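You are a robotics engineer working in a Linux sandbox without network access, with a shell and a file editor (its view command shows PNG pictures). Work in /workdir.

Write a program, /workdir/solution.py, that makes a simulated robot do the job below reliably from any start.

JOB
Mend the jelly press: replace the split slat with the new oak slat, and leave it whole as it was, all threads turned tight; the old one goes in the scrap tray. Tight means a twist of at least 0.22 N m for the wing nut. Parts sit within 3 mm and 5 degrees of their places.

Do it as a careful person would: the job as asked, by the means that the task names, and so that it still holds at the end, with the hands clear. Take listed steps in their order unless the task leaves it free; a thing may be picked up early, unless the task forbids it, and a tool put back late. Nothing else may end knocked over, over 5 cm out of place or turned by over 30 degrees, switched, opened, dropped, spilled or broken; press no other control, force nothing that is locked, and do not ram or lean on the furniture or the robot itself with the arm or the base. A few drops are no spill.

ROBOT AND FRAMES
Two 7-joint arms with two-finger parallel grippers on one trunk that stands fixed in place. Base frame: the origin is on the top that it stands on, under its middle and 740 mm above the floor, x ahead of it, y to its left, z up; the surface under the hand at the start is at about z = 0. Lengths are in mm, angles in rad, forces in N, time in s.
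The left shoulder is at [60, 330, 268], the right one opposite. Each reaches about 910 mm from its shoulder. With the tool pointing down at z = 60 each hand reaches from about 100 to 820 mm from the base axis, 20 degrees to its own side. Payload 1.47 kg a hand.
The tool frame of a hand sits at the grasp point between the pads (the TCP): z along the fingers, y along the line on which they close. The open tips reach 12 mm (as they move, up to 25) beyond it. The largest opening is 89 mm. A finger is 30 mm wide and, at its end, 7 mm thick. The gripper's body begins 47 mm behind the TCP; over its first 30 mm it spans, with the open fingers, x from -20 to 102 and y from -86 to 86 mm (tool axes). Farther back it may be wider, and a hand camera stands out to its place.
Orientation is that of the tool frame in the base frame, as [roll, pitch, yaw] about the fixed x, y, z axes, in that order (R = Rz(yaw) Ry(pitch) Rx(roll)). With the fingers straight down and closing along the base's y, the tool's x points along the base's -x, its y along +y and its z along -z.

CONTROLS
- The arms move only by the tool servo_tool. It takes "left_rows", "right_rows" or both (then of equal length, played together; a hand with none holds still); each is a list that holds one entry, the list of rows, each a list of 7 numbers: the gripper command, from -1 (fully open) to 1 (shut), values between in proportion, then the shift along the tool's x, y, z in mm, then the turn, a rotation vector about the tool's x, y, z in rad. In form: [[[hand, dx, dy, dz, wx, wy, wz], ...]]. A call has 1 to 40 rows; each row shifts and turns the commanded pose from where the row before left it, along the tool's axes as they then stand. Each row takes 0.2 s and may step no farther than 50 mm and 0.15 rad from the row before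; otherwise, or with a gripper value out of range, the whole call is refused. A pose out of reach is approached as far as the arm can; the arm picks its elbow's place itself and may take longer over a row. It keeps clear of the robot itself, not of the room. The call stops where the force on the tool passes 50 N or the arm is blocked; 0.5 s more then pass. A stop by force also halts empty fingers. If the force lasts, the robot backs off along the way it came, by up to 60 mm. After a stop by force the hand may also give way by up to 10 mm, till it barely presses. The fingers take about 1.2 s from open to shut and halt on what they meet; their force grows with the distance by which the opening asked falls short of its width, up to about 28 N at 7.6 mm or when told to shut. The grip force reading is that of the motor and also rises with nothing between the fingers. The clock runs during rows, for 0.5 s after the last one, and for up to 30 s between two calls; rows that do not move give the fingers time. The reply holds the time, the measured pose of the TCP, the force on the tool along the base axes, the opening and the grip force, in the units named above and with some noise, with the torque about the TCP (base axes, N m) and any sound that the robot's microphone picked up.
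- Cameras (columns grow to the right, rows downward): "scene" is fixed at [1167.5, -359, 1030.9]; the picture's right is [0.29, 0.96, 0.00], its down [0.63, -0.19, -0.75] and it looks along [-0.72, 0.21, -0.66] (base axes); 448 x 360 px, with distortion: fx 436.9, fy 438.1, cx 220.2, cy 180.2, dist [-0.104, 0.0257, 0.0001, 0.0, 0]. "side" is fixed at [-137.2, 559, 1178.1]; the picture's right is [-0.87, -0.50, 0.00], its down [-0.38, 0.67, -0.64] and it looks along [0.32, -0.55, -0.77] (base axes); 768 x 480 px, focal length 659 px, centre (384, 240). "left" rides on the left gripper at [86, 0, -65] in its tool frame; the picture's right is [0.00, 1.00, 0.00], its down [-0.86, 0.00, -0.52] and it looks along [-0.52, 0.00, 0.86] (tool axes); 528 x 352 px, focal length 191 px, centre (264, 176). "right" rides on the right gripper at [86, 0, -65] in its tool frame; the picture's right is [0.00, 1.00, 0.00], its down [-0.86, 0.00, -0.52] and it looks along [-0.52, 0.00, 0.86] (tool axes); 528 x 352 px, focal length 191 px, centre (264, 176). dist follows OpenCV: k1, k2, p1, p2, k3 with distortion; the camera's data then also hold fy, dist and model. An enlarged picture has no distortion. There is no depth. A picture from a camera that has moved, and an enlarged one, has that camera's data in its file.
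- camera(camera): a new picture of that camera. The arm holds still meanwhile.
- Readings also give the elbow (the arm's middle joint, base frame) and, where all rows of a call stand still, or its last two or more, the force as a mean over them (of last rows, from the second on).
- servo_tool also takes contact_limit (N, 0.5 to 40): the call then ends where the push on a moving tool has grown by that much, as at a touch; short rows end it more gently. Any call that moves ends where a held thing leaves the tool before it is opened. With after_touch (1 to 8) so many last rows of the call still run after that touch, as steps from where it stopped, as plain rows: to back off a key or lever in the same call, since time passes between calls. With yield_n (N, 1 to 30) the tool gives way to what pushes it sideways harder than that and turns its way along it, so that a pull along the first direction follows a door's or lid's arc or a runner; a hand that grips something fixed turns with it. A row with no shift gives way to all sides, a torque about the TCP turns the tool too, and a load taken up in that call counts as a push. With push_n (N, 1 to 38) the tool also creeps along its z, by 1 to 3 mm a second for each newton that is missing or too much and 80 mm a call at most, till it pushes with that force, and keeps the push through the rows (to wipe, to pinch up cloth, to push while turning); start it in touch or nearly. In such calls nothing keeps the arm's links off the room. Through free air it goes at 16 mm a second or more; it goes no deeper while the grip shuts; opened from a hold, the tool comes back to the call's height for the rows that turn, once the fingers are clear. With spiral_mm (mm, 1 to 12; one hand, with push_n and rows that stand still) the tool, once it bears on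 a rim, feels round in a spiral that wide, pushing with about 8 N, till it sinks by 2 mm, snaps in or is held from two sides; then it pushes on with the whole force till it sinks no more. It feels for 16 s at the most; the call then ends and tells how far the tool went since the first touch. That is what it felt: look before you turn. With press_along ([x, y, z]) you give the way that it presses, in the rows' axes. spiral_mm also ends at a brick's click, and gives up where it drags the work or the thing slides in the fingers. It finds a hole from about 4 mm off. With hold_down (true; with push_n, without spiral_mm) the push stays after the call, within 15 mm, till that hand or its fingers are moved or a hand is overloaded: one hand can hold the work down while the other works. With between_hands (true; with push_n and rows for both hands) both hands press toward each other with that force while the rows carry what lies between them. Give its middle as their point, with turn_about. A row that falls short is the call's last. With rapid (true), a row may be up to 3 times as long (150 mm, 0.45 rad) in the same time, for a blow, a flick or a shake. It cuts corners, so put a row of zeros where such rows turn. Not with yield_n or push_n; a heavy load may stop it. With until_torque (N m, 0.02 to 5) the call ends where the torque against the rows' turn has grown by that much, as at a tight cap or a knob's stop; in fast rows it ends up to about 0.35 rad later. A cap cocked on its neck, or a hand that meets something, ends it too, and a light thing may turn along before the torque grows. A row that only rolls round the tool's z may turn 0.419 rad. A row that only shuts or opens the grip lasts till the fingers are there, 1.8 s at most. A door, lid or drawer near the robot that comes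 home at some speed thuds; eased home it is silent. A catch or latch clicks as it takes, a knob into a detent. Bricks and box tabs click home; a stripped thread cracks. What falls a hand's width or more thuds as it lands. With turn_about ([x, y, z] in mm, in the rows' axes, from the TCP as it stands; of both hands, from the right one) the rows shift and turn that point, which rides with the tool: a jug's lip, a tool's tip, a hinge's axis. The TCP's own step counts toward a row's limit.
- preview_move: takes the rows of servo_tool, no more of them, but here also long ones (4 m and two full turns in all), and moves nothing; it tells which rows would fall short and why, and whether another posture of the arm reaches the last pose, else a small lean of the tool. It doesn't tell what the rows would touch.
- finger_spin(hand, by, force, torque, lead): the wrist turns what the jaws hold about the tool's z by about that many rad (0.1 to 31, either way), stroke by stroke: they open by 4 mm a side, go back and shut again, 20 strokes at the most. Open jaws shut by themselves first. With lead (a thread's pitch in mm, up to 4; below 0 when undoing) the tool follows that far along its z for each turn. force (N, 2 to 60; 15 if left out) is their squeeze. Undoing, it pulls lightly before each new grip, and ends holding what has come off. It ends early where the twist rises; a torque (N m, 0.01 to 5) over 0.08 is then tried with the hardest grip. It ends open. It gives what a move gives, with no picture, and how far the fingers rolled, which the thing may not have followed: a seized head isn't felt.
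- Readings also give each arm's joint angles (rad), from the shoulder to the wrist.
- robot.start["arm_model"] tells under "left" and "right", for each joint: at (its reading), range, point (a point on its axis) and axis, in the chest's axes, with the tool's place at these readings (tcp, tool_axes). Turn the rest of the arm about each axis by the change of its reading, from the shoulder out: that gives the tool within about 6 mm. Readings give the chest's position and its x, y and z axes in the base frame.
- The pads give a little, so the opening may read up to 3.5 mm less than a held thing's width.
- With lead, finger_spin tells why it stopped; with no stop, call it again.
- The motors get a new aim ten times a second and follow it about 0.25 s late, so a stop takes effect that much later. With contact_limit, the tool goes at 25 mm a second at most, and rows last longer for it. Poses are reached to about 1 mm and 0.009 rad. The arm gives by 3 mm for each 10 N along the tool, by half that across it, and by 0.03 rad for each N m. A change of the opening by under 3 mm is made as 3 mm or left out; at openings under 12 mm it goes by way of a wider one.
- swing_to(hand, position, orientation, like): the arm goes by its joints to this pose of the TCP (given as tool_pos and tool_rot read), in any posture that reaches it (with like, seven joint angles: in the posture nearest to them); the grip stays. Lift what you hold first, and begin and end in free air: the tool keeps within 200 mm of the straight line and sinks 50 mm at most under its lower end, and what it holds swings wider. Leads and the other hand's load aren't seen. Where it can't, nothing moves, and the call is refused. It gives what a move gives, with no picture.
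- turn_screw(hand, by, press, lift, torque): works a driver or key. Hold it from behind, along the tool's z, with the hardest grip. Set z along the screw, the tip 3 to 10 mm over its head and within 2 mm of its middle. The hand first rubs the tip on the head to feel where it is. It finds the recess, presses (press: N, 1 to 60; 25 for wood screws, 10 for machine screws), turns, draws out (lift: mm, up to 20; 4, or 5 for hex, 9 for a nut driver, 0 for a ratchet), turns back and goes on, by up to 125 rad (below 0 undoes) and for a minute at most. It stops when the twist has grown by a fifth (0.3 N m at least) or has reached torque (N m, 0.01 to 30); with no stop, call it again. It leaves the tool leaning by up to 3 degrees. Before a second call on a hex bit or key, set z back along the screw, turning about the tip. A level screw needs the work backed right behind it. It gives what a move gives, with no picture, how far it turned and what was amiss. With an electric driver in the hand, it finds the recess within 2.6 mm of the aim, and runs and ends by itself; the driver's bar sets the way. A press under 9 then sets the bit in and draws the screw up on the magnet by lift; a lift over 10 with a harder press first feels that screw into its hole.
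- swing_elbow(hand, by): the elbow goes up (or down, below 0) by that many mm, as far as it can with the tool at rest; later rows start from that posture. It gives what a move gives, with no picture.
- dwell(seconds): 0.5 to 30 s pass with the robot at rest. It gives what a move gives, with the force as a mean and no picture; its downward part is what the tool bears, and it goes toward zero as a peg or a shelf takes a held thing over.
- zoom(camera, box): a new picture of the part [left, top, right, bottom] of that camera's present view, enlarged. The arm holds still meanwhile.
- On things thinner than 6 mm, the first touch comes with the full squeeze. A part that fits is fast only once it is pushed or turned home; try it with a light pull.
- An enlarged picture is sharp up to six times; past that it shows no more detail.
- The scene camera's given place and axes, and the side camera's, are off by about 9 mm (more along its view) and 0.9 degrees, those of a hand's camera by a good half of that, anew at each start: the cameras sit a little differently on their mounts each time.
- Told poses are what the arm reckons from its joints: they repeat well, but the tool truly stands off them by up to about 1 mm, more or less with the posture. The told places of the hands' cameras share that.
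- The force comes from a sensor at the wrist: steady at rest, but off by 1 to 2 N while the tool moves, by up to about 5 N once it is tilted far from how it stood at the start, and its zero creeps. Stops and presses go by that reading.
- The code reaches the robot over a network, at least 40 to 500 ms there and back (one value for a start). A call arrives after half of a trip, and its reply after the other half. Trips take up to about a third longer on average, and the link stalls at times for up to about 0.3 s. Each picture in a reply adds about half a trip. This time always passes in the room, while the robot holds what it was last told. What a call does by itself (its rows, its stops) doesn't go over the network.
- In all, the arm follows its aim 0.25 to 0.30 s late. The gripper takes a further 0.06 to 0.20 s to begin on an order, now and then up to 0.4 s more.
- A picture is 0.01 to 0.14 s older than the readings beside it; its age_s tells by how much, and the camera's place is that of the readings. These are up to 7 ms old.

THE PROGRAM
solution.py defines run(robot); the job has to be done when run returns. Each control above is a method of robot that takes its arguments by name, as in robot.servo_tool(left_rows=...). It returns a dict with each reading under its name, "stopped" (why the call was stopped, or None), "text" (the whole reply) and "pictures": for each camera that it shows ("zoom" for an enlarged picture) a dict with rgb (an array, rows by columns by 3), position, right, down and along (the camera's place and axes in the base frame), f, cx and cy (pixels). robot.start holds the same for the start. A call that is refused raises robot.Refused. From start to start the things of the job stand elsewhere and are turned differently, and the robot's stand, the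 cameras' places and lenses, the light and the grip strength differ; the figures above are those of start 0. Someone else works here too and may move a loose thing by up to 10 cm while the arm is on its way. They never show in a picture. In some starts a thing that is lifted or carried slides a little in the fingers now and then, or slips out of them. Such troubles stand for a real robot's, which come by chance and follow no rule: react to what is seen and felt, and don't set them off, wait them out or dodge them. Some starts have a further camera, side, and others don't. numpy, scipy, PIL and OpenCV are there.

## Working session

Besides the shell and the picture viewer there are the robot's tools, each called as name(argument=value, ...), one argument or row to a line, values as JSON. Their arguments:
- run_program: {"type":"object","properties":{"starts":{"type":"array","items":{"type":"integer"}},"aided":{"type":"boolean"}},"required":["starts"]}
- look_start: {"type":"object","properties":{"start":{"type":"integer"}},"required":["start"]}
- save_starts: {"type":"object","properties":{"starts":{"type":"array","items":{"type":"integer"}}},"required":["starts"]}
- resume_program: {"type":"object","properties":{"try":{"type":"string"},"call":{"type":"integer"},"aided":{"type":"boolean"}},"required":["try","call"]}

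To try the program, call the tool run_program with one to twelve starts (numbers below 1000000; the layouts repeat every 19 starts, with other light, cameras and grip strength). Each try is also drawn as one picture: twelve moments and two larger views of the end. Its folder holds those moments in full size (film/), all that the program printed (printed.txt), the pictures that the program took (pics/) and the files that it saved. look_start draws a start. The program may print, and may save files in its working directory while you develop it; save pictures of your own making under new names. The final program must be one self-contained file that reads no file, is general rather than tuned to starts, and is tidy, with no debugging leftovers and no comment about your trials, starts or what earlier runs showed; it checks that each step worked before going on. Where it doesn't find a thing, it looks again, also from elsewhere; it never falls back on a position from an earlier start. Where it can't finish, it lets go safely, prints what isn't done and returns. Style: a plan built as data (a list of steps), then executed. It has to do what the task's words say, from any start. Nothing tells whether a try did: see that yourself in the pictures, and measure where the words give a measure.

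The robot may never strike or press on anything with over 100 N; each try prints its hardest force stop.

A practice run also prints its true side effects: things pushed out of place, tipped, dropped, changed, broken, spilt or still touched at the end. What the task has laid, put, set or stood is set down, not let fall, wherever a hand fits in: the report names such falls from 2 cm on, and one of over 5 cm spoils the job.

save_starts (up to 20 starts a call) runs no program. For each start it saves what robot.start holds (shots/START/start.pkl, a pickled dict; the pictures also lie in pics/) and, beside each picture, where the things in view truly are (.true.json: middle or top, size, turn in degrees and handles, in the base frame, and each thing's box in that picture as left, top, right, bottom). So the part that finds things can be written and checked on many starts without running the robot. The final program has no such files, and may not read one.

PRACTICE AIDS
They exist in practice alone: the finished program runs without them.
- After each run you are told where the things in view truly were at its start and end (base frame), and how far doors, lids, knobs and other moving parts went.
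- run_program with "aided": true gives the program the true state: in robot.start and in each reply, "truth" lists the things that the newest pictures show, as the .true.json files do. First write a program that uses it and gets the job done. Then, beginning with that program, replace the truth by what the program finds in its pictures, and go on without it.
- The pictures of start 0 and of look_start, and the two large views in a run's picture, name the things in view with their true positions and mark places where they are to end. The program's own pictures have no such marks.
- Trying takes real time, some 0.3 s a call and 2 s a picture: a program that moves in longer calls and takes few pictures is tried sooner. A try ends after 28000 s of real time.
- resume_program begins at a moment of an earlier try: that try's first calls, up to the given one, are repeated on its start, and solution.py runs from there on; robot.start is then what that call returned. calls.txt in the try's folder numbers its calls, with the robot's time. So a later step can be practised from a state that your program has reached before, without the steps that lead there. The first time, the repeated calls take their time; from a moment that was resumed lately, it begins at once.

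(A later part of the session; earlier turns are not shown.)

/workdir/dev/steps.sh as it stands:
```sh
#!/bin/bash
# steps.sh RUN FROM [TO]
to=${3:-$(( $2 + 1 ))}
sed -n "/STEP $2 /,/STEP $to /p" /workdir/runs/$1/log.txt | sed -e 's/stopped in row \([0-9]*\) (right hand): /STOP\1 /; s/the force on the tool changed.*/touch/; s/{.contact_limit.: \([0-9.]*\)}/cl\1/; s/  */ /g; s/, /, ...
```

run_program(
  starts=[0,2,3,4,5,6,8,9,11,12,13,14],
  aided=true,
)

```text
start 0: the program ran to its end; ended at 233 s after 107 calls; force stops 0; side effects: none; picture: runs/021_start0/film.png
truly, at the start (base frame, mm): jelly press base middle [295.0, 53.0, 109.0], turned -115.0 degrees; oak slat middle [253.0, -267.0, 52.0], turned -89.0 degrees; oak slat middle [249.0, 44.0, 68.0], turned -79.0 degrees; oak slat middle [289.0, 7.0, 68.0], turned -7.0 degrees; oak slat middle [317.0, 12.0, 68.0], turned 29.0 degrees; oak slat middle [336.0, 33.0, 68.0], turned 65.0 degrees; oak slat middle [340.0, 61.0, 68.0], turned 101.0 degrees; oak slat middle [326.0, 86.0, 68.0], turned 137.0 degrees; oak slat middle [301.0, 98.0, 68.0], turned 173.0 degrees; oak slat middle [273.0, 93.0, 68.0], turned -151.0 degrees; cage hoop middle [295.0, 53.0, 104.0], turned -115.0 degrees; filling collar middle [295.0, 53.0, 123.0], turned -115.0 degrees; press yoke middle [295.0, 53.0, 183.0], turned -115.0 degrees; wing nut middle [332.0, 131.0, 202.0], turned -115.0 degrees; wing nut middle [257.0, -26.0, 202.0], turned -115.0 degrees; split slat middle [253.0, 72.0, 68.0], turned -115.0 degrees
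truly, at the end (base frame, mm): jelly press base middle [284.0, 68.0, 109.0], turned -113.0 degrees; oak slat middle [253.0, -267.0, 52.0], turned -89.0 degrees; oak slat middle [239.0, 58.0, 68.0], turned -77.0 degrees; oak slat middle [280.0, 22.0, 68.0], turned -5.0 degrees; oak slat middle [308.0, 28.0, 68.0], turned 30.0 degrees; oak slat middle [326.0, 50.0, 68.0], turned 66.0 degrees; oak slat middle [329.0, 78.0, 68.0], turned 102.0 degrees; oak slat middle [315.0, 102.0, 68.0], turned 139.0 degrees; oak slat middle [288.0, 113.0, 68.0], turned 175.0 degrees; oak slat middle [261.0, 108.0, 68.0], turned -149.0 degrees; cage hoop middle [284.0, 68.0, 104.0], turned -113.0 degrees; filling collar middle [284.0, 68.0, 123.0], turned -113.0 degrees; press yoke middle [284.0, 68.0, 183.0], turned -113.0 degrees; wing nut middle [319.0, 148.0, 209.0], turned -145.0 degrees; wing nut middle [249.0, -12.0, 202.0], turned -113.0 degrees; split slat middle [242.0, 86.0, 68.0], turned -113.0 degrees
first wing nut: the first wing nut would not turn
first wing nut: the first wing nut would not turn
Stopped: the first wing nut would not turn. Not done: take off the first wing nut; take off the second wing nut; take off the yoke; take off the collar; take off the hoop; find the split slat; lay the split slat in the scrap tray; put in the new slat; put the hoop back; put the collar back; put the yoke back; start the second wing nut; tighten the second wing nut; start the first wing nut; tighten the first wing nut

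start 2: the program ran to its end; ended at 488 s after 258 calls; force stops 0; side effects: none; picture: runs/021_start2/film.png
truly, at the start (base frame, mm): jelly press base middle [289.0, -9.0, 109.0], turned -111.0 degrees; oak slat middle [196.0, -220.0, 52.0], turned -94.0 degrees; oak slat middle [245.0, -21.0, 68.0], turned -75.0 degrees; oak slat middle [286.0, -55.0, 68.0], turned -3.0 degrees; oak slat middle [314.0, -48.0, 68.0], turned 33.0 degrees; oak slat middle [332.0, -26.0, 68.0], turned 69.0 degrees; oak slat middle [334.0, 3.0, 68.0], turned 105.0 degrees; oak slat middle [318.0, 26.0, 68.0], turned 141.0 degrees; oak slat middle [292.0, 37.0, 68.0], turned 177.0 degrees; oak slat middle [264.0, 30.0, 68.0], turned -147.0 degrees; cage hoop middle [289.0, -9.0, 104.0], turned -111.0 degrees; filling collar middle [289.0, -9.0, 123.0], turned -111.0 degrees; press yoke middle [289.0, -9.0, 183.0], turned -111.0 degrees; wing nut middle [321.0, 72.0, 202.0], turned -111.0 degrees; wing nut middle [257.0, -90.0, 202.0], turned -111.0 degrees; split slat middle [246.0, 8.0, 68.0], turned -111.0 degrees
truly, at the end (base frame, mm): jelly press base middle [290.0, -11.0, 109.0], turned -109.0 degrees; oak slat middle [196.0, -219.0, 52.0], turned -94.0 degrees; oak slat middle [246.0, -24.0, 68.0], turned -73.0 degrees; oak slat middle [262.0, -47.0, 68.0], turned -37.0 degrees; oak slat middle [289.0, -57.0, 68.0], turned -2.0 degrees; oak slat middle [316.0, -48.0, 68.0], turned 34.0 degrees; oak slat middle [333.0, -26.0, 68.0], turned 70.0 degrees; oak slat middle [334.0, 2.0, 68.0], turned 106.0 degrees; oak slat middle [318.0, 26.0, 68.0], turned 142.0 degrees; oak slat middle [291.0, 35.0, 68.0], turned 178.0 degrees; oak slat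 middle [264.0, 27.0, 68.0], turned -146.0 degrees; cage hoop middle [290.0, -11.0, 104.0], turned -110.0 degrees; filling collar middle [290.0, -11.0, 123.0], turned -110.0 degrees; press yoke middle [290.0, -11.0, 183.0], turned -110.0 degrees; wing nut middle [330.0, 165.0, 23.0], turned 58.0 degrees; wing nut middle [261.0, -93.0, 209.0], turned -116.0 degrees
second wing nut: the second wing nut did not come off
second wing nut: the fingers missed the second wing nut
Stopped: the fingers missed the second wing nut. Not done: take off the second wing nut; take off the yoke; take off the collar; take off the hoop; find the split slat; lay the split slat in the scrap tray; put in the new slat; put the hoop back; put the collar back; put the yoke back; start the second wing nut; tighten the second wing nut; start the first wing nut; tighten the first wing nut

start 3: the program ran to its end; ended at 1031 s after 559 calls; force stops 0; side effects: none; picture: runs/021_start3/film.png
truly, at the start (base frame, mm): jelly press base middle [278.0, 91.0, 109.0], turned -72.0 degrees; oak slat middle [207.0, -158.0, 52.0], turned -90.0 degrees; oak slat middle [250.0, 54.0, 68.0], turned -36.0 degrees; oak slat middle [277.0, 45.0, 68.0], turned 0.0 degrees; oak slat middle [305.0, 54.0, 68.0], turned 36.0 degrees; oak slat middle [321.0, 77.0, 68.0], turned 72.0 degrees; oak slat middle [322.0, 105.0, 68.0], turned 108.0 degrees; oak slat middle [305.0, 128.0, 68.0], turned 144.0 degrees; oak slat middle [278.0, 137.0, 68.0], turned 180.0 degrees; oak slat middle [234.0, 106.0, 68.0], turned -108.0 degrees; cage hoop middle [278.0, 91.0, 104.0], turned -72.0 degrees; filling collar middle [278.0, 91.0, 123.0], turned -72.0 degrees; press yoke middle [278.0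, 91.0, 183.0], turned -72.0 degrees; wing nut middle [252.0, 174.0, 202.0], turned -72.0 degrees; wing nut middle [304.0, 8.0, 202.0], turned -72.0 degrees; split slat middle [234.0, 77.0, 68.0], turned -72.0 degrees
truly, at the end (base frame, mm): jelly press base middle [278.0, 90.0, 109.0], turned -72.0 degrees; oak slat middle [234.0, 76.0, 68.0], turned -72.0 degrees; oak slat middle [251.0, 53.0, 68.0], turned -36.0 degrees; oak slat middle [305.0, 53.0, 68.0], turned 36.0 degrees; oak slat middle [322.0, 75.0, 68.0], turned 72.0 degrees; oak slat middle [322.0, 104.0, 68.0], turned 108.0 degrees; oak slat middle [306.0, 127.0, 68.0], turned 144.0 degrees; oak slat middle [279.0, 136.0, 68.0], turned 179.0 degrees; oak slat middle [251.0, 128.0, 68.0], turned -144.0 degrees; oak slat middle [234.0, 105.0, 68.0], turned -108.0 degrees; cage hoop middle [279.0, 91.0, 104.0], turned -73.0 degrees; filling collar middle [280.0, 90.0, 123.0], turned -73.0 degrees; press yoke middle [278.0, 90.0, 183.0], turned -72.0 degrees; wing nut middle [252.0, 173.0, 202.0], turned 147.0 degrees; wing nut middle [304.0, 7.0, 202.0], turned 117.0 degrees; split slat middle [320.0, -220.0, 27.0], turned -167.0 degrees

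start 4: the program ran to its end; ended at 1049 s after 606 calls; force stops 0; side effects: none; picture: runs/021_start4/film.png
truly, at the start (base frame, mm): jelly press base middle [354.0, 58.0, 109.0], turned -129.0 degrees; oak slat middle [268.0, -259.0, 52.0], turned -95.0 degrees; oak slat middle [308.0, 61.0, 68.0], turned -93.0 degrees; oak slat middle [315.0, 33.0, 68.0], turned -57.0 degrees; oak slat middle [337.0, 15.0, 68.0], turned -21.0 degrees; oak slat middle [366.0, 13.0, 68.0], turned 15.0 degrees; oak slat middle [390.0, 29.0, 68.0], turned 51.0 degrees; oak slat middle [400.0, 55.0, 68.0], turned 87.0 degrees; oak slat middle [342.0, 102.0, 68.0], turned -165.0 degrees; cage hoop middle [354.0, 58.0, 104.0], turned -129.0 degrees; filling collar middle [354.0, 58.0, 123.0], turned -129.0 degrees; press yoke middle [354.0, 58.0, 183.0], turned -129.0 degrees; wing nut middle [409.0, 125.0, 202.0], turned -129.0 degrees; wing nut middle [299.0, -9.0, 202.0], turned -129.0 degrees; split slat middle [318.0, 87.0, 68.0], turned -129.0 degrees; scrap tray inside top [374.0, -330.0, 16.0], turned -95.0 degrees
truly, at the end (base frame, mm): jelly press base middle [356.0, 58.0, 109.0], turned -129.0 degrees; oak slat middle [320.0, 87.0, 68.0], turned 52.0 degrees; oak slat middle [310.0, 60.0, 68.0], turned -93.0 degrees; oak slat middle [317.0, 32.0, 68.0], turned -57.0 degrees; oak slat middle [339.0, 15.0, 68.0], turned -21.0 degrees; oak slat middle [368.0, 13.0, 68.0], turned 15.0 degrees; oak slat middle [392.0, 29.0, 68.0], turned 51.0 degrees; oak slat middle [402.0, 55.0, 68.0], turned 87.0 degrees; oak slat middle [394.0, 83.0, 68.0], turned 123.0 degrees; oak slat middle [343.0, 102.0, 68.0], turned -165.0 degrees; cage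 hoop middle [356.0, 58.0, 104.0], turned -128.0 degrees; filling collar middle [356.0, 57.0, 123.0], turned -128.0 degrees; press yoke middle [356.0, 58.0, 183.0], turned -129.0 degrees; wing nut middle [410.0, 126.0, 202.0], turned 127.0 degrees; wing nut middle [301.0, -10.0, 202.0], turned 116.0 degrees; split slat middle [374.0, -331.0, 27.0], turned -89.0 degrees
second wing nut: the second wing nut would not turn

start 5: the program ran to its end; ended at 1037 s after 606 calls; force stops 0; side effects: none; picture: runs/021_start5/film.png
truly, at the start (base frame, mm): jelly press base middle [336.0, 99.0, 109.0], turned -90.0 degrees; oak slat middle [312.0, -170.0, 52.0], turned -86.0 degrees; oak slat middle [299.0, 72.0, 68.0], turned -54.0 degrees; oak slat middle [350.0, 56.0, 68.0], turned 18.0 degrees; oak slat middle [373.0, 73.0, 68.0], turned 54.0 degrees; oak slat middle [382.0, 100.0, 68.0], turned 90.0 degrees; oak slat middle [373.0, 127.0, 68.0], turned 126.0 degrees; oak slat middle [350.0, 143.0, 68.0], turned 162.0 degrees; oak slat middle [321.0, 143.0, 68.0], turned -162.0 degrees; oak slat middle [299.0, 126.0, 68.0], turned -126.0 degrees; cage hoop middle [336.0, 99.0, 104.0], turned -90.0 degrees; filling collar middle [336.0, 99.0, 123.0], turned -90.0 degrees; press yoke middle [336.0, 99.0, 183.0], turned -90.0 degrees; wing nut middle [335.0, 186.0, 202.0], turned -90.0 degrees; wing nut middle [336.0, 12.0, 202.0], turned -90.0 degrees; split slat middle [290.0, 99.0, 68.0], turned -90.0 degrees
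truly, at the end (base frame, mm): jelly press base middle [336.0, 106.0, 109.0], turned -92.0 degrees; oak slat middle [290.0, 108.0, 68.0], turned -92.0 degrees; oak slat middle [297.0, 81.0, 68.0], turned -56.0 degrees; oak slat middle [348.0, 62.0, 68.0], turned 16.0 degrees; oak slat middle [372.0, 78.0, 68.0], turned 52.0 degrees; oak slat middle [381.0, 104.0, 68.0], turned 88.0 degrees; oak slat middle [374.0, 132.0, 68.0], turned 124.0 degrees; oak slat middle [351.0, 149.0, 68.0], turned 160.0 degrees; oak slat middle [323.0, 150.0, 68.0], turned -164.0 degrees; oak slat middle [300.0, 135.0, 68.0], turned -128.0 degrees; cage hoop middle [336.0, 107.0, 104.0], turned -92.0 degrees; filling collar middle [336.0, 106.0, 123.0], turned -93.0 degrees; press yoke middle [336.0, 106.0, 183.0], turned -92.0 degrees; wing nut middle [339.0, 193.0, 202.0], turned 138.0 degrees; wing nut middle [332.0, 19.0, 202.0], turned -66.0 degrees; split slat middle [420.0, -148.0, 27.0], turned -23.0 degrees
first wing nut: the arm was held up on its way
second wing nut: the arm was held up on its way

start 6: the program ran to its end; ended at 553 s after 261 calls; force stops 0; side effects: none; picture: runs/021_start6/film.png
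truly, at the start (base frame, mm): jelly press base middle [237.0, -73.0, 109.0], turned -87.0 degrees; oak slat middle [205.0, -235.0, 52.0], turned -90.0 degrees; oak slat middle [225.0, -117.0, 68.0], turned -15.0 degrees; oak slat middle [253.0, -116.0, 68.0], turned 21.0 degrees; oak slat middle [275.0, -98.0, 68.0], turned 57.0 degrees; oak slat middle [283.0, -70.0, 68.0], turned 93.0 degrees; oak slat middle [273.0, -44.0, 68.0], turned 129.0 degrees; oak slat middle [221.0, -30.0, 68.0], turned -159.0 degrees; oak slat middle [198.0, -47.0, 68.0], turned -123.0 degrees; cage hoop middle [237.0, -73.0, 104.0], turned -87.0 degrees; filling collar middle [237.0, -73.0, 123.0], turned -87.0 degrees; press yoke middle [237.0, -73.0, 183.0], turned -87.0 degrees; wing nut middle [233.0, 14.0, 202.0], turned -87.0 degrees; wing nut middle [241.0, -159.0, 202.0], turned -87.0 degrees; split slat middle [191.0, -75.0, 68.0], turned -87.0 degrees; scrap tray inside top [317.0, -297.0, 16.0], turned -90.0 degrees
truly, at the end (base frame, mm): jelly press base middle [239.0, -74.0, 109.0], turned -87.0 degrees; oak slat middle [205.0, -235.0, 52.0], turned -90.0 degrees; oak slat middle [203.0, -102.0, 68.0], turned -52.0 degrees; oak slat middle [227.0, -118.0, 68.0], turned -16.0 degrees; oak slat middle [255.0, -117.0, 68.0], turned 20.0 degrees; oak slat middle [277.0, -99.0, 68.0], turned 56.0 degrees; oak slat middle [285.0, -72.0, 68.0], turned 92.0 degrees; oak slat middle [275.0, -45.0, 68.0], turned 128.0 degrees; oak slat middle [223.0, -30.0, 68.0], turned -160.0 degrees; oak slat middle [201.0, -48.0, 68.0], turned -124.0 degrees; cage hoop middle [239.0, -74.0, 104.0], turned -87.0 degrees; filling collar middle [239.0, -74.0, 123.0], turned -87.0 degrees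; press yoke middle [239.0, -73.0, 183.0], turned -87.0 degrees; wing nut middle [228.0, 109.0, 23.0], turned 93.0 degrees; wing nut middle [243.0, -160.0, 209.0], turned -101.0 degrees; split slat middle [193.0, -76.0, 68.0], turned -88.0 degrees
second wing nut: the fingers missed the second wing nut
second wing nut: the fingers missed the second wing nut
Stopped: the fingers missed the second wing nut. Not done: take off the second wing nut; take off the yoke; take off the collar; take off the hoop; find the split slat; lay the split slat in the scrap tray; put in the new slat; put the hoop back; put the collar back; put the yoke back; start the second wing nut; tighten the second wing nut; start the first wing nut; tighten the first wing nut

start 8: the program ran to its end; ended at 1158 s after 610 calls; force stops 0; side effects: none; picture: runs/021_start8/film.png
truly, at the start (base frame, mm): jelly press base middle [289.0, 125.0, 109.0], turned -119.0 degrees; oak slat middle [202.0, -123.0, 52.0], turned -99.0 degrees; oak slat middle [243.0, 119.0, 68.0], turned -83.0 degrees; oak slat middle [281.0, 80.0, 68.0], turned -11.0 degrees; oak slat middle [309.0, 84.0, 68.0], turned 25.0 degrees; oak slat middle [329.0, 103.0, 68.0], turned 61.0 degrees; oak slat middle [335.0, 131.0, 68.0], turned 97.0 degrees; oak slat middle [322.0, 157.0, 68.0], turned 133.0 degrees; oak slat middle [297.0, 171.0, 68.0], turned 169.0 degrees; oak slat middle [269.0, 167.0, 68.0], turned -155.0 degrees; cage hoop middle [289.0, 125.0, 104.0], turned -119.0 degrees; filling collar middle [289.0, 125.0, 123.0], turned -119.0 degrees; press yoke middle [289.0, 125.0, 183.0], turned -119.0 degrees; wing nut middle [331.0, 202.0, 202.0], turned -119.0 degrees; wing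 nut middle [247.0, 49.0, 202.0], turned -119.0 degrees; split slat middle [249.0, 147.0, 68.0], turned -119.0 degrees
truly, at the end (base frame, mm): jelly press base middle [288.0, 123.0, 109.0], turned -117.0 degrees; oak slat middle [247.0, 143.0, 68.0], turned 64.0 degrees; oak slat middle [243.0, 116.0, 68.0], turned -81.0 degrees; oak slat middle [282.0, 77.0, 68.0], turned -8.0 degrees; oak slat middle [310.0, 82.0, 68.0], turned 27.0 degrees; oak slat middle [330.0, 102.0, 68.0], turned 63.0 degrees; oak slat middle [334.0, 131.0, 68.0], turned 99.0 degrees; oak slat middle [321.0, 156.0, 68.0], turned 135.0 degrees; oak slat middle [295.0, 169.0, 68.0], turned 171.0 degrees; oak slat middle [267.0, 164.0, 68.0], turned -152.0 degrees; cage hoop middle [288.0, 124.0, 104.0], turned -115.0 degrees; filling collar middle [288.0, 124.0, 123.0], turned -112.0 degrees; press yoke middle [289.0, 123.0, 183.0], turned -116.0 degrees; wing nut middle [327.0, 201.0, 202.0], turned -43.0 degrees; wing nut middle [249.0, 45.0, 202.0], turned 125.0 degrees; split slat middle [312.0, -110.0, 27.0], turned -37.0 degrees

start 9: the program ran to its end; ended at 166 s after 79 calls; force stops 0; side effects: none; picture: runs/021_start9/film.png
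truly, at the start (base frame, mm): jelly press base middle [294.0, 107.0, 109.0], turned -113.0 degrees; oak slat middle [251.0, -208.0, 52.0], turned -85.0 degrees; oak slat middle [250.0, 96.0, 68.0], turned -77.0 degrees; oak slat middle [264.0, 72.0, 68.0], turned -41.0 degrees; oak slat middle [291.0, 61.0, 68.0], turned -5.0 degrees; oak slat middle [318.0, 68.0, 68.0], turned 31.0 degrees; oak slat middle [337.0, 89.0, 68.0], turned 67.0 degrees; oak slat middle [339.0, 117.0, 68.0], turned 103.0 degrees; oak slat middle [298.0, 153.0, 68.0], turned 175.0 degrees; oak slat middle [271.0, 146.0, 68.0], turned -149.0 degrees; cage hoop middle [294.0, 107.0, 104.0], turned -113.0 degrees; filling collar middle [294.0, 107.0, 123.0], turned -113.0 degrees; press yoke middle [294.0, 107.0, 183.0], turned -113.0 degrees; wing nut middle [328.0, 187.0, 202.0], turned -113.0 degrees; wing nut middle [261.0, 27.0, 202.0], turned -113.0 degrees; split slat middle [252.0, 125.0, 68.0], turned -113.0 degrees
truly, at the end (base frame, mm): jelly press base middle [289.0, 114.0, 109.0], turned -122.0 degrees; oak slat middle [251.0, -207.0, 52.0], turned -85.0 degrees; oak slat middle [243.0, 110.0, 68.0], turned -86.0 degrees; oak slat middle [254.0, 84.0, 68.0], turned -50.0 degrees; oak slat middle [278.0, 69.0, 68.0], turned -14.0 degrees; oak slat middle [306.0, 71.0, 68.0], turned 22.0 degrees; oak slat middle [328.0, 90.0, 68.0], turned 58.0 degrees; oak slat middle [335.0, 117.0, 68.0], turned 94.0 degrees; oak slat middle [324.0, 143.0, 68.0], turned 130.0 degrees; oak slat middle [300.0, 158.0, 68.0], turned 166.0 degrees; oak slat middle [271.0, 156.0, 68.0], turned -158.0 degrees; cage hoop middle [289.0, 114.0, 104.0], turned -122.0 degrees; filling collar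 middle [289.0, 114.0, 123.0], turned -122.0 degrees; press yoke middle [289.0, 114.0, 183.0], turned -122.0 degrees; wing nut middle [334.0, 188.0, 209.0], turned 58.0 degrees; wing nut middle [243.0, 39.0, 202.0], turned -122.0 degrees
first wing nut: the first wing nut would not turn
first wing nut: the arm was held up on its way
Stopped: the arm was held up on its way. Not done: take off the first wing nut; take off the second wing nut; take off the yoke; take off the collar; take off the hoop; find the split slat; lay the split slat in the scrap tray; put in the new slat; put the hoop back; put the collar back; put the yoke back; start the second wing nut; tighten the second wing nut; start the first wing nut; tighten the first wing nut

start 11: the program ran to its end; ended at 395 s after 198 calls; force stops 1, the hardest at 66 N; side effects: jp nut1 is still touched; picture: runs/021_start11/film.png
truly, at the start (base frame, mm): jelly press base middle [349.0, -18.0, 109.0], turned -72.0 degrees; oak slat middle [310.0, -172.0, 52.0], turned -90.0 degrees; oak slat middle [321.0, -55.0, 68.0], turned -36.0 degrees; oak slat middle [348.0, -64.0, 68.0], turned 0.0 degrees; oak slat middle [375.0, -56.0, 68.0], turned 36.0 degrees; oak slat middle [392.0, -33.0, 68.0], turned 72.0 degrees; oak slat middle [392.0, -4.0, 68.0], turned 108.0 degrees; oak slat middle [376.0, 19.0, 68.0], turned 144.0 degrees; cage hoop middle [349.0, -18.0, 104.0], turned -72.0 degrees; filling collar middle [349.0, -18.0, 123.0], turned -72.0 degrees; press yoke middle [349.0, -18.0, 183.0], turned -72.0 degrees; wing nut middle [322.0, 65.0, 202.0], turned -72.0 degrees; wing nut middle [375.0, -101.0, 202.0], turned -72.0 degrees; split slat middle [305.0, -32.0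, 68.0], turned -72.0 degrees; scrap tray inside top [422.0, -233.0, 16.0], turned -90.0 degrees; press board middle [369.0, 29.0, 14.0], turned -90.0 degrees
truly, at the end (base frame, mm): jelly press base middle [349.0, -20.0, 109.0], turned -72.0 degrees; oak slat middle [315.0, -171.0, 52.0], turned -90.0 degrees; oak slat middle [322.0, -57.0, 68.0], turned -36.0 degrees; oak slat middle [349.0, -66.0, 68.0], turned 0.0 degrees; oak slat middle [376.0, -57.0, 68.0], turned 36.0 degrees; oak slat middle [393.0, -34.0, 68.0], turned 72.0 degrees; oak slat middle [393.0, -6.0, 68.0], turned 108.0 degrees; oak slat middle [376.0, 17.0, 68.0], turned 144.0 degrees; cage hoop middle [349.0, -20.0, 104.0], turned -72.0 degrees; filling collar middle [349.0, -20.0, 123.0], turned -72.0 degrees; press yoke middle [349.0, -20.0, 183.0], turned -72.0 degrees; wing nut middle [295.0, 149.0, 23.0], turned -72.0 degrees; wing nut middle [294.0, -163.0, 312.0], turned 126.0 degrees; split slat middle [305.0, -34.0, 68.0], turned -72.0 degrees; scrap tray inside top [422.0, -233.0, 16.0], turned -90.0 degrees; scrap tray middle [422.0, -233.0, 25.0], turned -90.0 degrees
second wing nut: the arm was held up on its way
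second wing nut: something stood in the way
Stopped: something stood in the way. Not done: take off the second wing nut; take off the yoke; take off the collar; take off the hoop; find the split slat; lay the split slat in the scrap tray; put in the new slat; put the hoop back; put the collar back; put the yoke back; start the second wing nut; tighten the second wing nut; start the first wing nut; tighten the first wing nut

start 12: the program ran to its end; ended at 378 s after 179 calls; force stops 0; side effects: none; picture: runs/021_start12/film.png
truly, at the start (base frame, mm): jelly press base middle [275.0, 24.0, 109.0], turned -76.0 degrees; oak slat middle [271.0, -263.0, 52.0], turned -85.0 degrees; oak slat middle [246.0, -11.0, 68.0], turned -40.0 degrees; oak slat middle [272.0, -22.0, 68.0], turned -4.0 degrees; oak slat middle [300.0, -15.0, 68.0], turned 32.0 degrees; oak slat middle [318.0, 7.0, 68.0], turned 68.0 degrees; oak slat middle [320.0, 35.0, 68.0], turned 104.0 degrees; oak slat middle [305.0, 59.0, 68.0], turned 140.0 degrees; oak slat middle [278.0, 70.0, 68.0], turned 176.0 degrees; oak slat middle [251.0, 63.0, 68.0], turned -148.0 degrees; oak slat middle [232.0, 41.0, 68.0], turned -112.0 degrees; cage hoop middle [275.0, 24.0, 104.0], turned -76.0 degrees; filling collar middle [275.0, 24.0, 123.0], turned -76.0 degrees; press yoke middle [275.0, 24.0, 183.0], turned -76.0 degrees; wing nut middle [254.0, 108.0, 202.0], turned -76.0 degrees; wing nut middle [296.0, -60.0, 202.0], turned -76.0 degrees
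truly, at the end (base frame, mm): jelly press base middle [276.0, 13.0, 109.0], turned -78.0 degrees; oak slat middle [271.0, -263.0, 52.0], turned -85.0 degrees; oak slat middle [245.0, -21.0, 68.0], turned -42.0 degrees; oak slat middle [271.0, -33.0, 68.0], turned -6.0 degrees; oak slat middle [299.0, -26.0, 68.0], turned 30.0 degrees; oak slat middle [318.0, -5.0, 68.0], turned 66.0 degrees; oak slat middle [321.0, 23.0, 68.0], turned 102.0 degrees; oak slat middle [306.0, 48.0, 68.0], turned 138.0 degrees; oak slat middle [280.0, 59.0, 68.0], turned 174.0 degrees; oak slat middle [253.0, 53.0, 68.0], turned -150.0 degrees; oak slat middle [234.0, 32.0, 68.0], turned -114.0 degrees; cage hoop middle [276.0, 13.0, 104.0], turned -78.0 degrees; filling collar middle [276.0, 13.0, 123.0], turned -78.0 degrees; press yoke middle [276.0, 14.0, 183.0], turned -78.0 degrees; wing nut middle [245.0, 200.0, 23.0], turned 123.0 degrees; wing nut middle [295.0, -72.0, 208.0], turned -8.0 degrees
second wing nut: the arm was held up on its way
second wing nut: the fingers missed the second wing nut
Stopped: the fingers missed the second wing nut. Not done: take off the second wing nut; take off the yoke; take off the collar; take off the hoop; find the split slat; lay the split slat in the scrap tray; put in the new slat; put the hoop back; put the collar back; put the yoke back; start the second wing nut; tighten the second wing nut; start the first wing nut; tighten the first wing nut

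start 13: the program ran to its end; ended at 162 s after 76 calls; force stops 0; side effects: none; picture: runs/021_start13/film.png
truly, at the start (base frame, mm): jelly press base middle [316.0, 100.0, 109.0], turned -94.0 degrees; oak slat middle [274.0, -272.0, 52.0], turned -93.0 degrees; oak slat middle [277.0, 75.0, 68.0], turned -58.0 degrees; oak slat middle [327.0, 55.0, 68.0], turned 14.0 degrees; oak slat middle [351.0, 70.0, 68.0], turned 50.0 degrees; oak slat middle [362.0, 97.0, 68.0], turned 86.0 degrees; oak slat middle [355.0, 124.0, 68.0], turned 122.0 degrees; oak slat middle [333.0, 143.0, 68.0], turned 158.0 degrees; oak slat middle [305.0, 145.0, 68.0], turned -166.0 degrees; oak slat middle [281.0, 129.0, 68.0], turned -130.0 degrees; cage hoop middle [316.0, 100.0, 104.0], turned -94.0 degrees; filling collar middle [316.0, 100.0, 123.0], turned -94.0 degrees; press yoke middle [316.0, 100.0, 183.0], turned -94.0 degrees; wing nut middle [322.0, 187.0, 202.0], turned -94.0 degrees; wing nut middle [310.0, 13.0, 202.0], turned -94.0 degrees; split slat middle [270.0, 103.0, 68.0], turned -94.0 degrees
truly, at the end (base frame, mm): jelly press base middle [312.0, 100.0, 109.0], turned -92.0 degrees; oak slat middle [274.0, -272.0, 52.0], turned -93.0 degrees; oak slat middle [274.0, 74.0, 68.0], turned -56.0 degrees; oak slat middle [325.0, 56.0, 68.0], turned 16.0 degrees; oak slat middle [348.0, 72.0, 68.0], turned 52.0 degrees; oak slat middle [358.0, 98.0, 68.0], turned 88.0 degrees; oak slat middle [350.0, 126.0, 68.0], turned 124.0 degrees; oak slat middle [327.0, 143.0, 68.0], turned 160.0 degrees; oak slat middle [299.0, 144.0, 68.0], turned -164.0 degrees; oak slat middle [275.0, 128.0, 68.0], turned -128.0 degrees; cage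 hoop middle [312.0, 100.0, 104.0], turned -92.0 degrees; filling collar middle [312.0, 100.0, 123.0], turned -92.0 degrees; press yoke middle [312.0, 100.0, 183.0], turned -92.0 degrees; wing nut middle [315.0, 187.0, 208.0], turned 58.0 degrees; wing nut middle [309.0, 13.0, 202.0], turned -92.0 degrees; split slat middle [266.0, 101.0, 68.0], turned -92.0 degrees
first wing nut: the arm was held up on its way
first wing nut: the arm was held up on its way
Stopped: the arm was held up on its way. Not done: take off the first wing nut; take off the second wing nut; take off the yoke; take off the collar; take off the hoop; find the split slat; lay the split slat in the scrap tray; put in the new slat; put the hoop back; put the collar back; put the yoke back; start the second wing nut; tighten the second wing nut; start the first wing nut; tighten the first wing nut

start 14: the program ran to its end; ended at 867 s after 454 calls; force stops 0; side effects: none; picture: runs/021_start14/film.png
truly, at the start (base frame, mm): jelly press base middle [306.0, 51.0, 109.0], turned -82.0 degrees; oak slat middle [273.0, -217.0, 52.0], turned -88.0 degrees; oak slat middle [347.0, 29.0, 68.0], turned 62.0 degrees; oak slat middle [351.0, 57.0, 68.0], turned 98.0 degrees; oak slat middle [339.0, 83.0, 68.0], turned 134.0 degrees; oak slat middle [313.0, 96.0, 68.0], turned 170.0 degrees; oak slat middle [285.0, 92.0, 68.0], turned -154.0 degrees; oak slat middle [265.0, 72.0, 68.0], turned -118.0 degrees; cage hoop middle [306.0, 51.0, 104.0], turned -82.0 degrees; filling collar middle [306.0, 51.0, 123.0], turned -82.0 degrees; press yoke middle [306.0, 51.0, 183.0], turned -82.0 degrees; wing nut middle [293.0, 137.0, 202.0], turned -82.0 degrees; wing nut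 middle [319.0, -36.0, 202.0], turned -82.0 degrees; split slat middle [260.0, 44.0, 68.0], turned -82.0 degrees; scrap tray inside top [379.0, -145.0, 16.0], turned 85.0 degrees
truly, at the end (base frame, mm): jelly press base middle [299.0, 49.0, 109.0], turned -80.0 degrees; oak slat middle [253.0, 41.0, 68.0], turned 100.0 degrees; oak slat middle [340.0, 28.0, 68.0], turned 63.0 degrees; oak slat middle [344.0, 56.0, 68.0], turned 100.0 degrees; oak slat middle [331.0, 81.0, 68.0], turned 136.0 degrees; oak slat middle [305.0, 94.0, 68.0], turned 172.0 degrees; oak slat middle [277.0, 89.0, 68.0], turned -153.0 degrees; oak slat middle [257.0, 69.0, 68.0], turned -116.0 degrees; cage hoop middle [299.0, 49.0, 104.0], turned -80.0 degrees; filling collar middle [299.0, 48.0, 123.0], turned -78.0 degrees; press yoke middle [299.0, 49.0, 183.0], turned -81.0 degrees; wing nut middle [238.0, 210.0, 23.0], turned 59.0 degrees; wing nut middle [313.0, -37.0, 203.0], turned 167.0 degrees; split slat middle [379.0, -144.0, 27.0], turned -15.0 degrees; scrap tray inside top [378.0, -145.0, 16.0], turned 85.0 degrees; press board middle [327.0, -15.0, 14.0], turned -88.0 degrees
first wing nut: the arm was held up on its way
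Stopped: the arm was held up on its way. Not done: tighten the second wing nut; start the first wing nut; tighten the first wing nut
```

```bash
cd /workdir; W=260 dev/steps.sh 021_start13 3 | tail -22 | cut -c1-250 | awk 'NR<=12'; echo; W=220 dev/steps.sh 021_start11 4 | tail -16 | head -11; for s in 3 4 5 8; do sed -n '/UNDO/,$p' runs/021_start$s/log.txt | grep "g1.00" | awk '{for(i=1;i<=NF;i++) if($i=="Tz") printf "%s ",$(i+1)}'; echo; done
```

```text
 56 FIT fit_near first wing nut 0.45 164 [320.11 185.47 194.11] y-116.41 t0.07 d [-1.98 0.37 0.41] 0.3s
 57 t124 n9 g-0.03 [321.2 184.6 265.5] J7 2.75 F [0.1,-0.6,0.0] Tz 0.0 w 46.4 
 58 t124 n1 g-0.03 [319.5 185.6 246.2] J7 2.74 F [0.1,-0.5,-0.1] Tz 0.01 w 46.4 
 59 t127 n9 g-0.03 [319.6 185.1 221.4] J7 2.72 F [-0.3,-0.3,-0.4] Tz 0.02 w 46.4 cl5 
 60 t128 n1 g1.00 [319.8 185.1 221.2] J7 2.72 F [0.9,-0.5,0.2] Tz 0.01 w 16.3 
 61 t131 n8 g1.00 [320.3 186.8 221.7] J7 -0.29 F [4.2,4.3,-0.2] Tz -0.02 w 16.3 
 62 t132 n1 g-0.03 [320.3 186.8 221.6] J7 -0.29 F [-0.1,-0.3,-0.2] Tz 0.01 w 46.4 
 63 t135 n9 g-0.03 [319.2 184.7 223.2] J7 2.75 F [0.0,-0.4,-0.2] Tz 0.01 w 46.4 
 64 t137 n1 g1.00 [319.6 184.4 223.1] J7 2.75 F [0.9,-0.6,-0.6] Tz -0.02 w 16.0 
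 65 t139 n8 g1.00 [320.1 187.5 223.7] J7 -0.27 F [4.7,7.6,-0.2] Tz -0.02 w 16.0 
 66 t141 n1 g-0.03 [320.1 187.5 223.6] J7 -0.28 F [-0.2,-0.3,0.1] Tz 0.02 w 46.1 
 67 t143 n9 g-0.03 [318.7 182.8 223.7] J7 2.76 F [-0.1,-0.3,-0.4] Tz 0.01 w 46.1 

 184 t369 n9 g-0.03 [ 376.7 -104.6 229.6] J7 1.77 F [0.7,0.0,0.2] Tz 0.0 w 46.1 
 185 t371 n1 g1.00 [ 376.4 -104.1 229.3] J7 1.77 F [-2.0,0.0,0.2] Tz 0.0 w 16.0 
 186 t373 n8 g1.00 [374.7 -99.9 230.9] J7 -1.28 F [-4.6,9.2,0.5] Tz 0.0 w 16.0 
 187 t375 n4 g1.00 [ 374.8 -100. 231.4] J7 -1.28 F [0.1,1.4,0.3] Tz 0.0 w 16.0 cl3 STOP4 touch
 188 t376 n1 g1.00 [374.4 -99.9 229.8] J7 -1.28 F [0.2,4.3,0.8] Tz 0.01 w 16.0 
 189 t377 n1 g-0.03 [ 374.9 -101.1 229.9] J7 -1.28 F [0.6,-0.1,0.4] Tz 0.01 w 46.1 
 190 t380 n9 g-0.03 [ 375.4 -101.4 230.3] J7 1.76 F [0.1,0.1,0.5] Tz 0.0 w 46.1 
 191 t382 n1 g1.00 [ 375.3 -101.4 230. ] J7 1.76 F [0.1,0.2,0.4] Tz 0.0 w 15.6 
 192 t384 n8 g1.00 [ 375.3 -102.1 230.5] J7 -1.28 F [-0.1,-2.1,0.6] Tz 0.01 w 15.6 
 193 t385 n4 g1.00 [ 375.1 -101.8 234.7] J7 -1.28 F [0.2,0.1,0.2] Tz 0.0 w 15.6 cl3 
 194 t387 n2 g1.00 [ 375.2 -101.8 246.6] J7 -1.28 F [0.1,0.0,0.1] Tz -0.01 w 15.6 
0.0 -0.1 -0.09 -0.08 -0.05 -0.04 0.0 0.01 0.07 -0.24 -0.29 -0.23 -0.21 -0.2 -0.09 
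0.03 -0.08 -0.08 -0.05 -0.04 -0.02 0.02 0.01 -0.03 -0.22 -0.31 -0.26 -0.23 -0.22 -0.17 
-0.03 -0.15 -0.12 -0.11 -0.07 -0.07 -0.05 -0.03 -0.02 -0.32 -0.32 -0.3 -0.23 -0.2 -0.18 
0.03 -0.07 -0.03 -0.04 -0.01 0.0 0.01 0.07 0.03 -0.31 -0.3 -0.21 -0.21 -0.17 -0.13 
```

```bash
cd /workdir && W=260 dev/steps.sh 021_start11 4 | tail -6; grep "FIT search\|FIT survey" runs/021_start*/log.txt | grep -v "press" | sed 's/runs.021_//; s/.log.txt://; s/  */ /g' | cut -c1-100 | grep "new slat"; W=200 dev/steps.sh 021_start14 15 | tail -8
```

```text
 194 t387 n2 g1.00 [ 375.2 -101.8 246.6] J7 -1.28 F [0.1,0.0,0.1] Tz -0.01 w 15.6 
 195 t390 n9 g1.00 [ 310.3 -154.6 116.2] J7 -1.28 F [-2.6,-0.6,4.6] Tz 0.03 w 16.0 STOP9 the force on the tool passed its limit at 66 N (the reading ['stops so far: 1,the hardest at 66 N']
 196 t392 n6 g1.00 [ 295.1 -161.8 79.8] J7 -1.30 F [-2.3,0.5,2.6] Tz -0.01 w 16.0 ['stops so far: 1,the hardest at 66 N']
 197 t393 n4 g1.00 [ 293.5 -162.5 71.7] J7 -1.29 F [-2.6,-0.1,-0.4] Tz -0.03 w 16.0 cl8 STOP4 touch
 198 t395 n7 g1.00 [ 293.8 -162.6 331.8] J7 -1.30 F [0.5,0.2,0.3] Tz -0.01 w 16.0 ['stops so far: 1,the hardest at 66 N']
 198 === END
start0 23 FIT search new slat 0.70 195 [ 253.8 -265.66 12. ] y89.87 t0.00 d 0.9s
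start11 23 FIT search new slat 0.69 22 [ 432.7 -100.63 12. ] y-72.45 t0.00 d 0.7s
start12 23 FIT search new slat 0.00 0 [0. 0. 0.] y0.00 t0.00 d 0.4s
start12 26 FIT search new slat 0.45 48 [347.77 15.81 12. ] y-56.95 t0.00 d 0.8s
start13 23 FIT search new slat 0.73 162 [ 273.23 -272.9 12. ] y-93.09 t0.00 d 0.4s
start14 23 FIT search new slat 0.00 0 [0. 0. 0.] y0.00 t0.00 d 1.4s
start14 26 FIT search new slat 0.00 0 [0. 0. 0.] y0.00 t0.00 d 0.6s
start14 29 FIT search new slat 0.65 254 [ 272.23 -216.45 12. ] y90.84 t0.00 d 0.9s
start2 23 FIT search new slat 0.68 156 [ 196.04 -220.08 12. ] y85.11 t0.00 d 0.2s
start3 23 FIT search new slat 0.74 154 [ 207.33 -158.27 12. ] y-89.69 t0.00 d 0.9s
start4 23 FIT search new slat 0.76 174 [ 267.33 -258.09 12. ] y84.25 t0.00 d 0.9s
start5 23 FIT search new slat 0.74 161 [ 312.09 -170. 12. ] y-87.15 t0.00 d 0.9s
start6 23 FIT search new slat 0.35 94 [ 151.13 -107.04 12. ] y88.97 t0.00 d 0.3s
start6 26 FIT search new slat 0.30 50 [193.83 -57.08 12. ] y67.22 t0.00 d 0.3s
start6 29 FIT search new slat 0.61 254 [ 204.9 -235.5 12. ] y-90.26 t0.00 d 0.4s
start8 23 FIT search new slat 0.69 154 [ 202.69 -124.05 12. ] y78.30 t0.00 d 0.3s
start9 23 FIT search new slat 0.78 162 [ 251.24 -207.38 12. ] y-85.58 t0.00 d 0.5s
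 448 t853 n1 g-0.03 [317.6 -39.6 221.2] J7 1.37 F [0.1,-0.2,-0.4] Tz 0.0 w 45.8 
 449 t855 n9 g-0.03 [313.3 -30.6 221.4] J7 -1.64 F [0.2,-0.5,-0.6] Tz 0.0 w 45.8 
 450 t857 n1 g1.00 [310.4 -33.7 220.8] J7 -1.64 F [-7.8,-9.2,3.7] Tz -0.06 w 16.4 
 451 t862 n13 g1.00 [317. -40.1 220.4] J7 1.38 F [7.5,-20.4,1.6] Tz 0.09 w 16.4 {'until_torque': 0.15} 
 452 t863 n1 g-0.03 [316.9 -40.3 220.3] J7 1.38 F [0.3,-0.1,-0.6] Tz 0.0 w 46.5 
 453 t866 n9 g-0.03 [312.4 -28.1 220.7] J7 -1.64 F [0.0,-0.3,-0.5] Tz 0.0 w 46.5 
 454 t867 n3 g-0.03 [312.6 -28.3 329. ] J7 -1.64 F [0.1,-0.4,-0.7] Tz 0.0 w 46.5 
 454 === END
```

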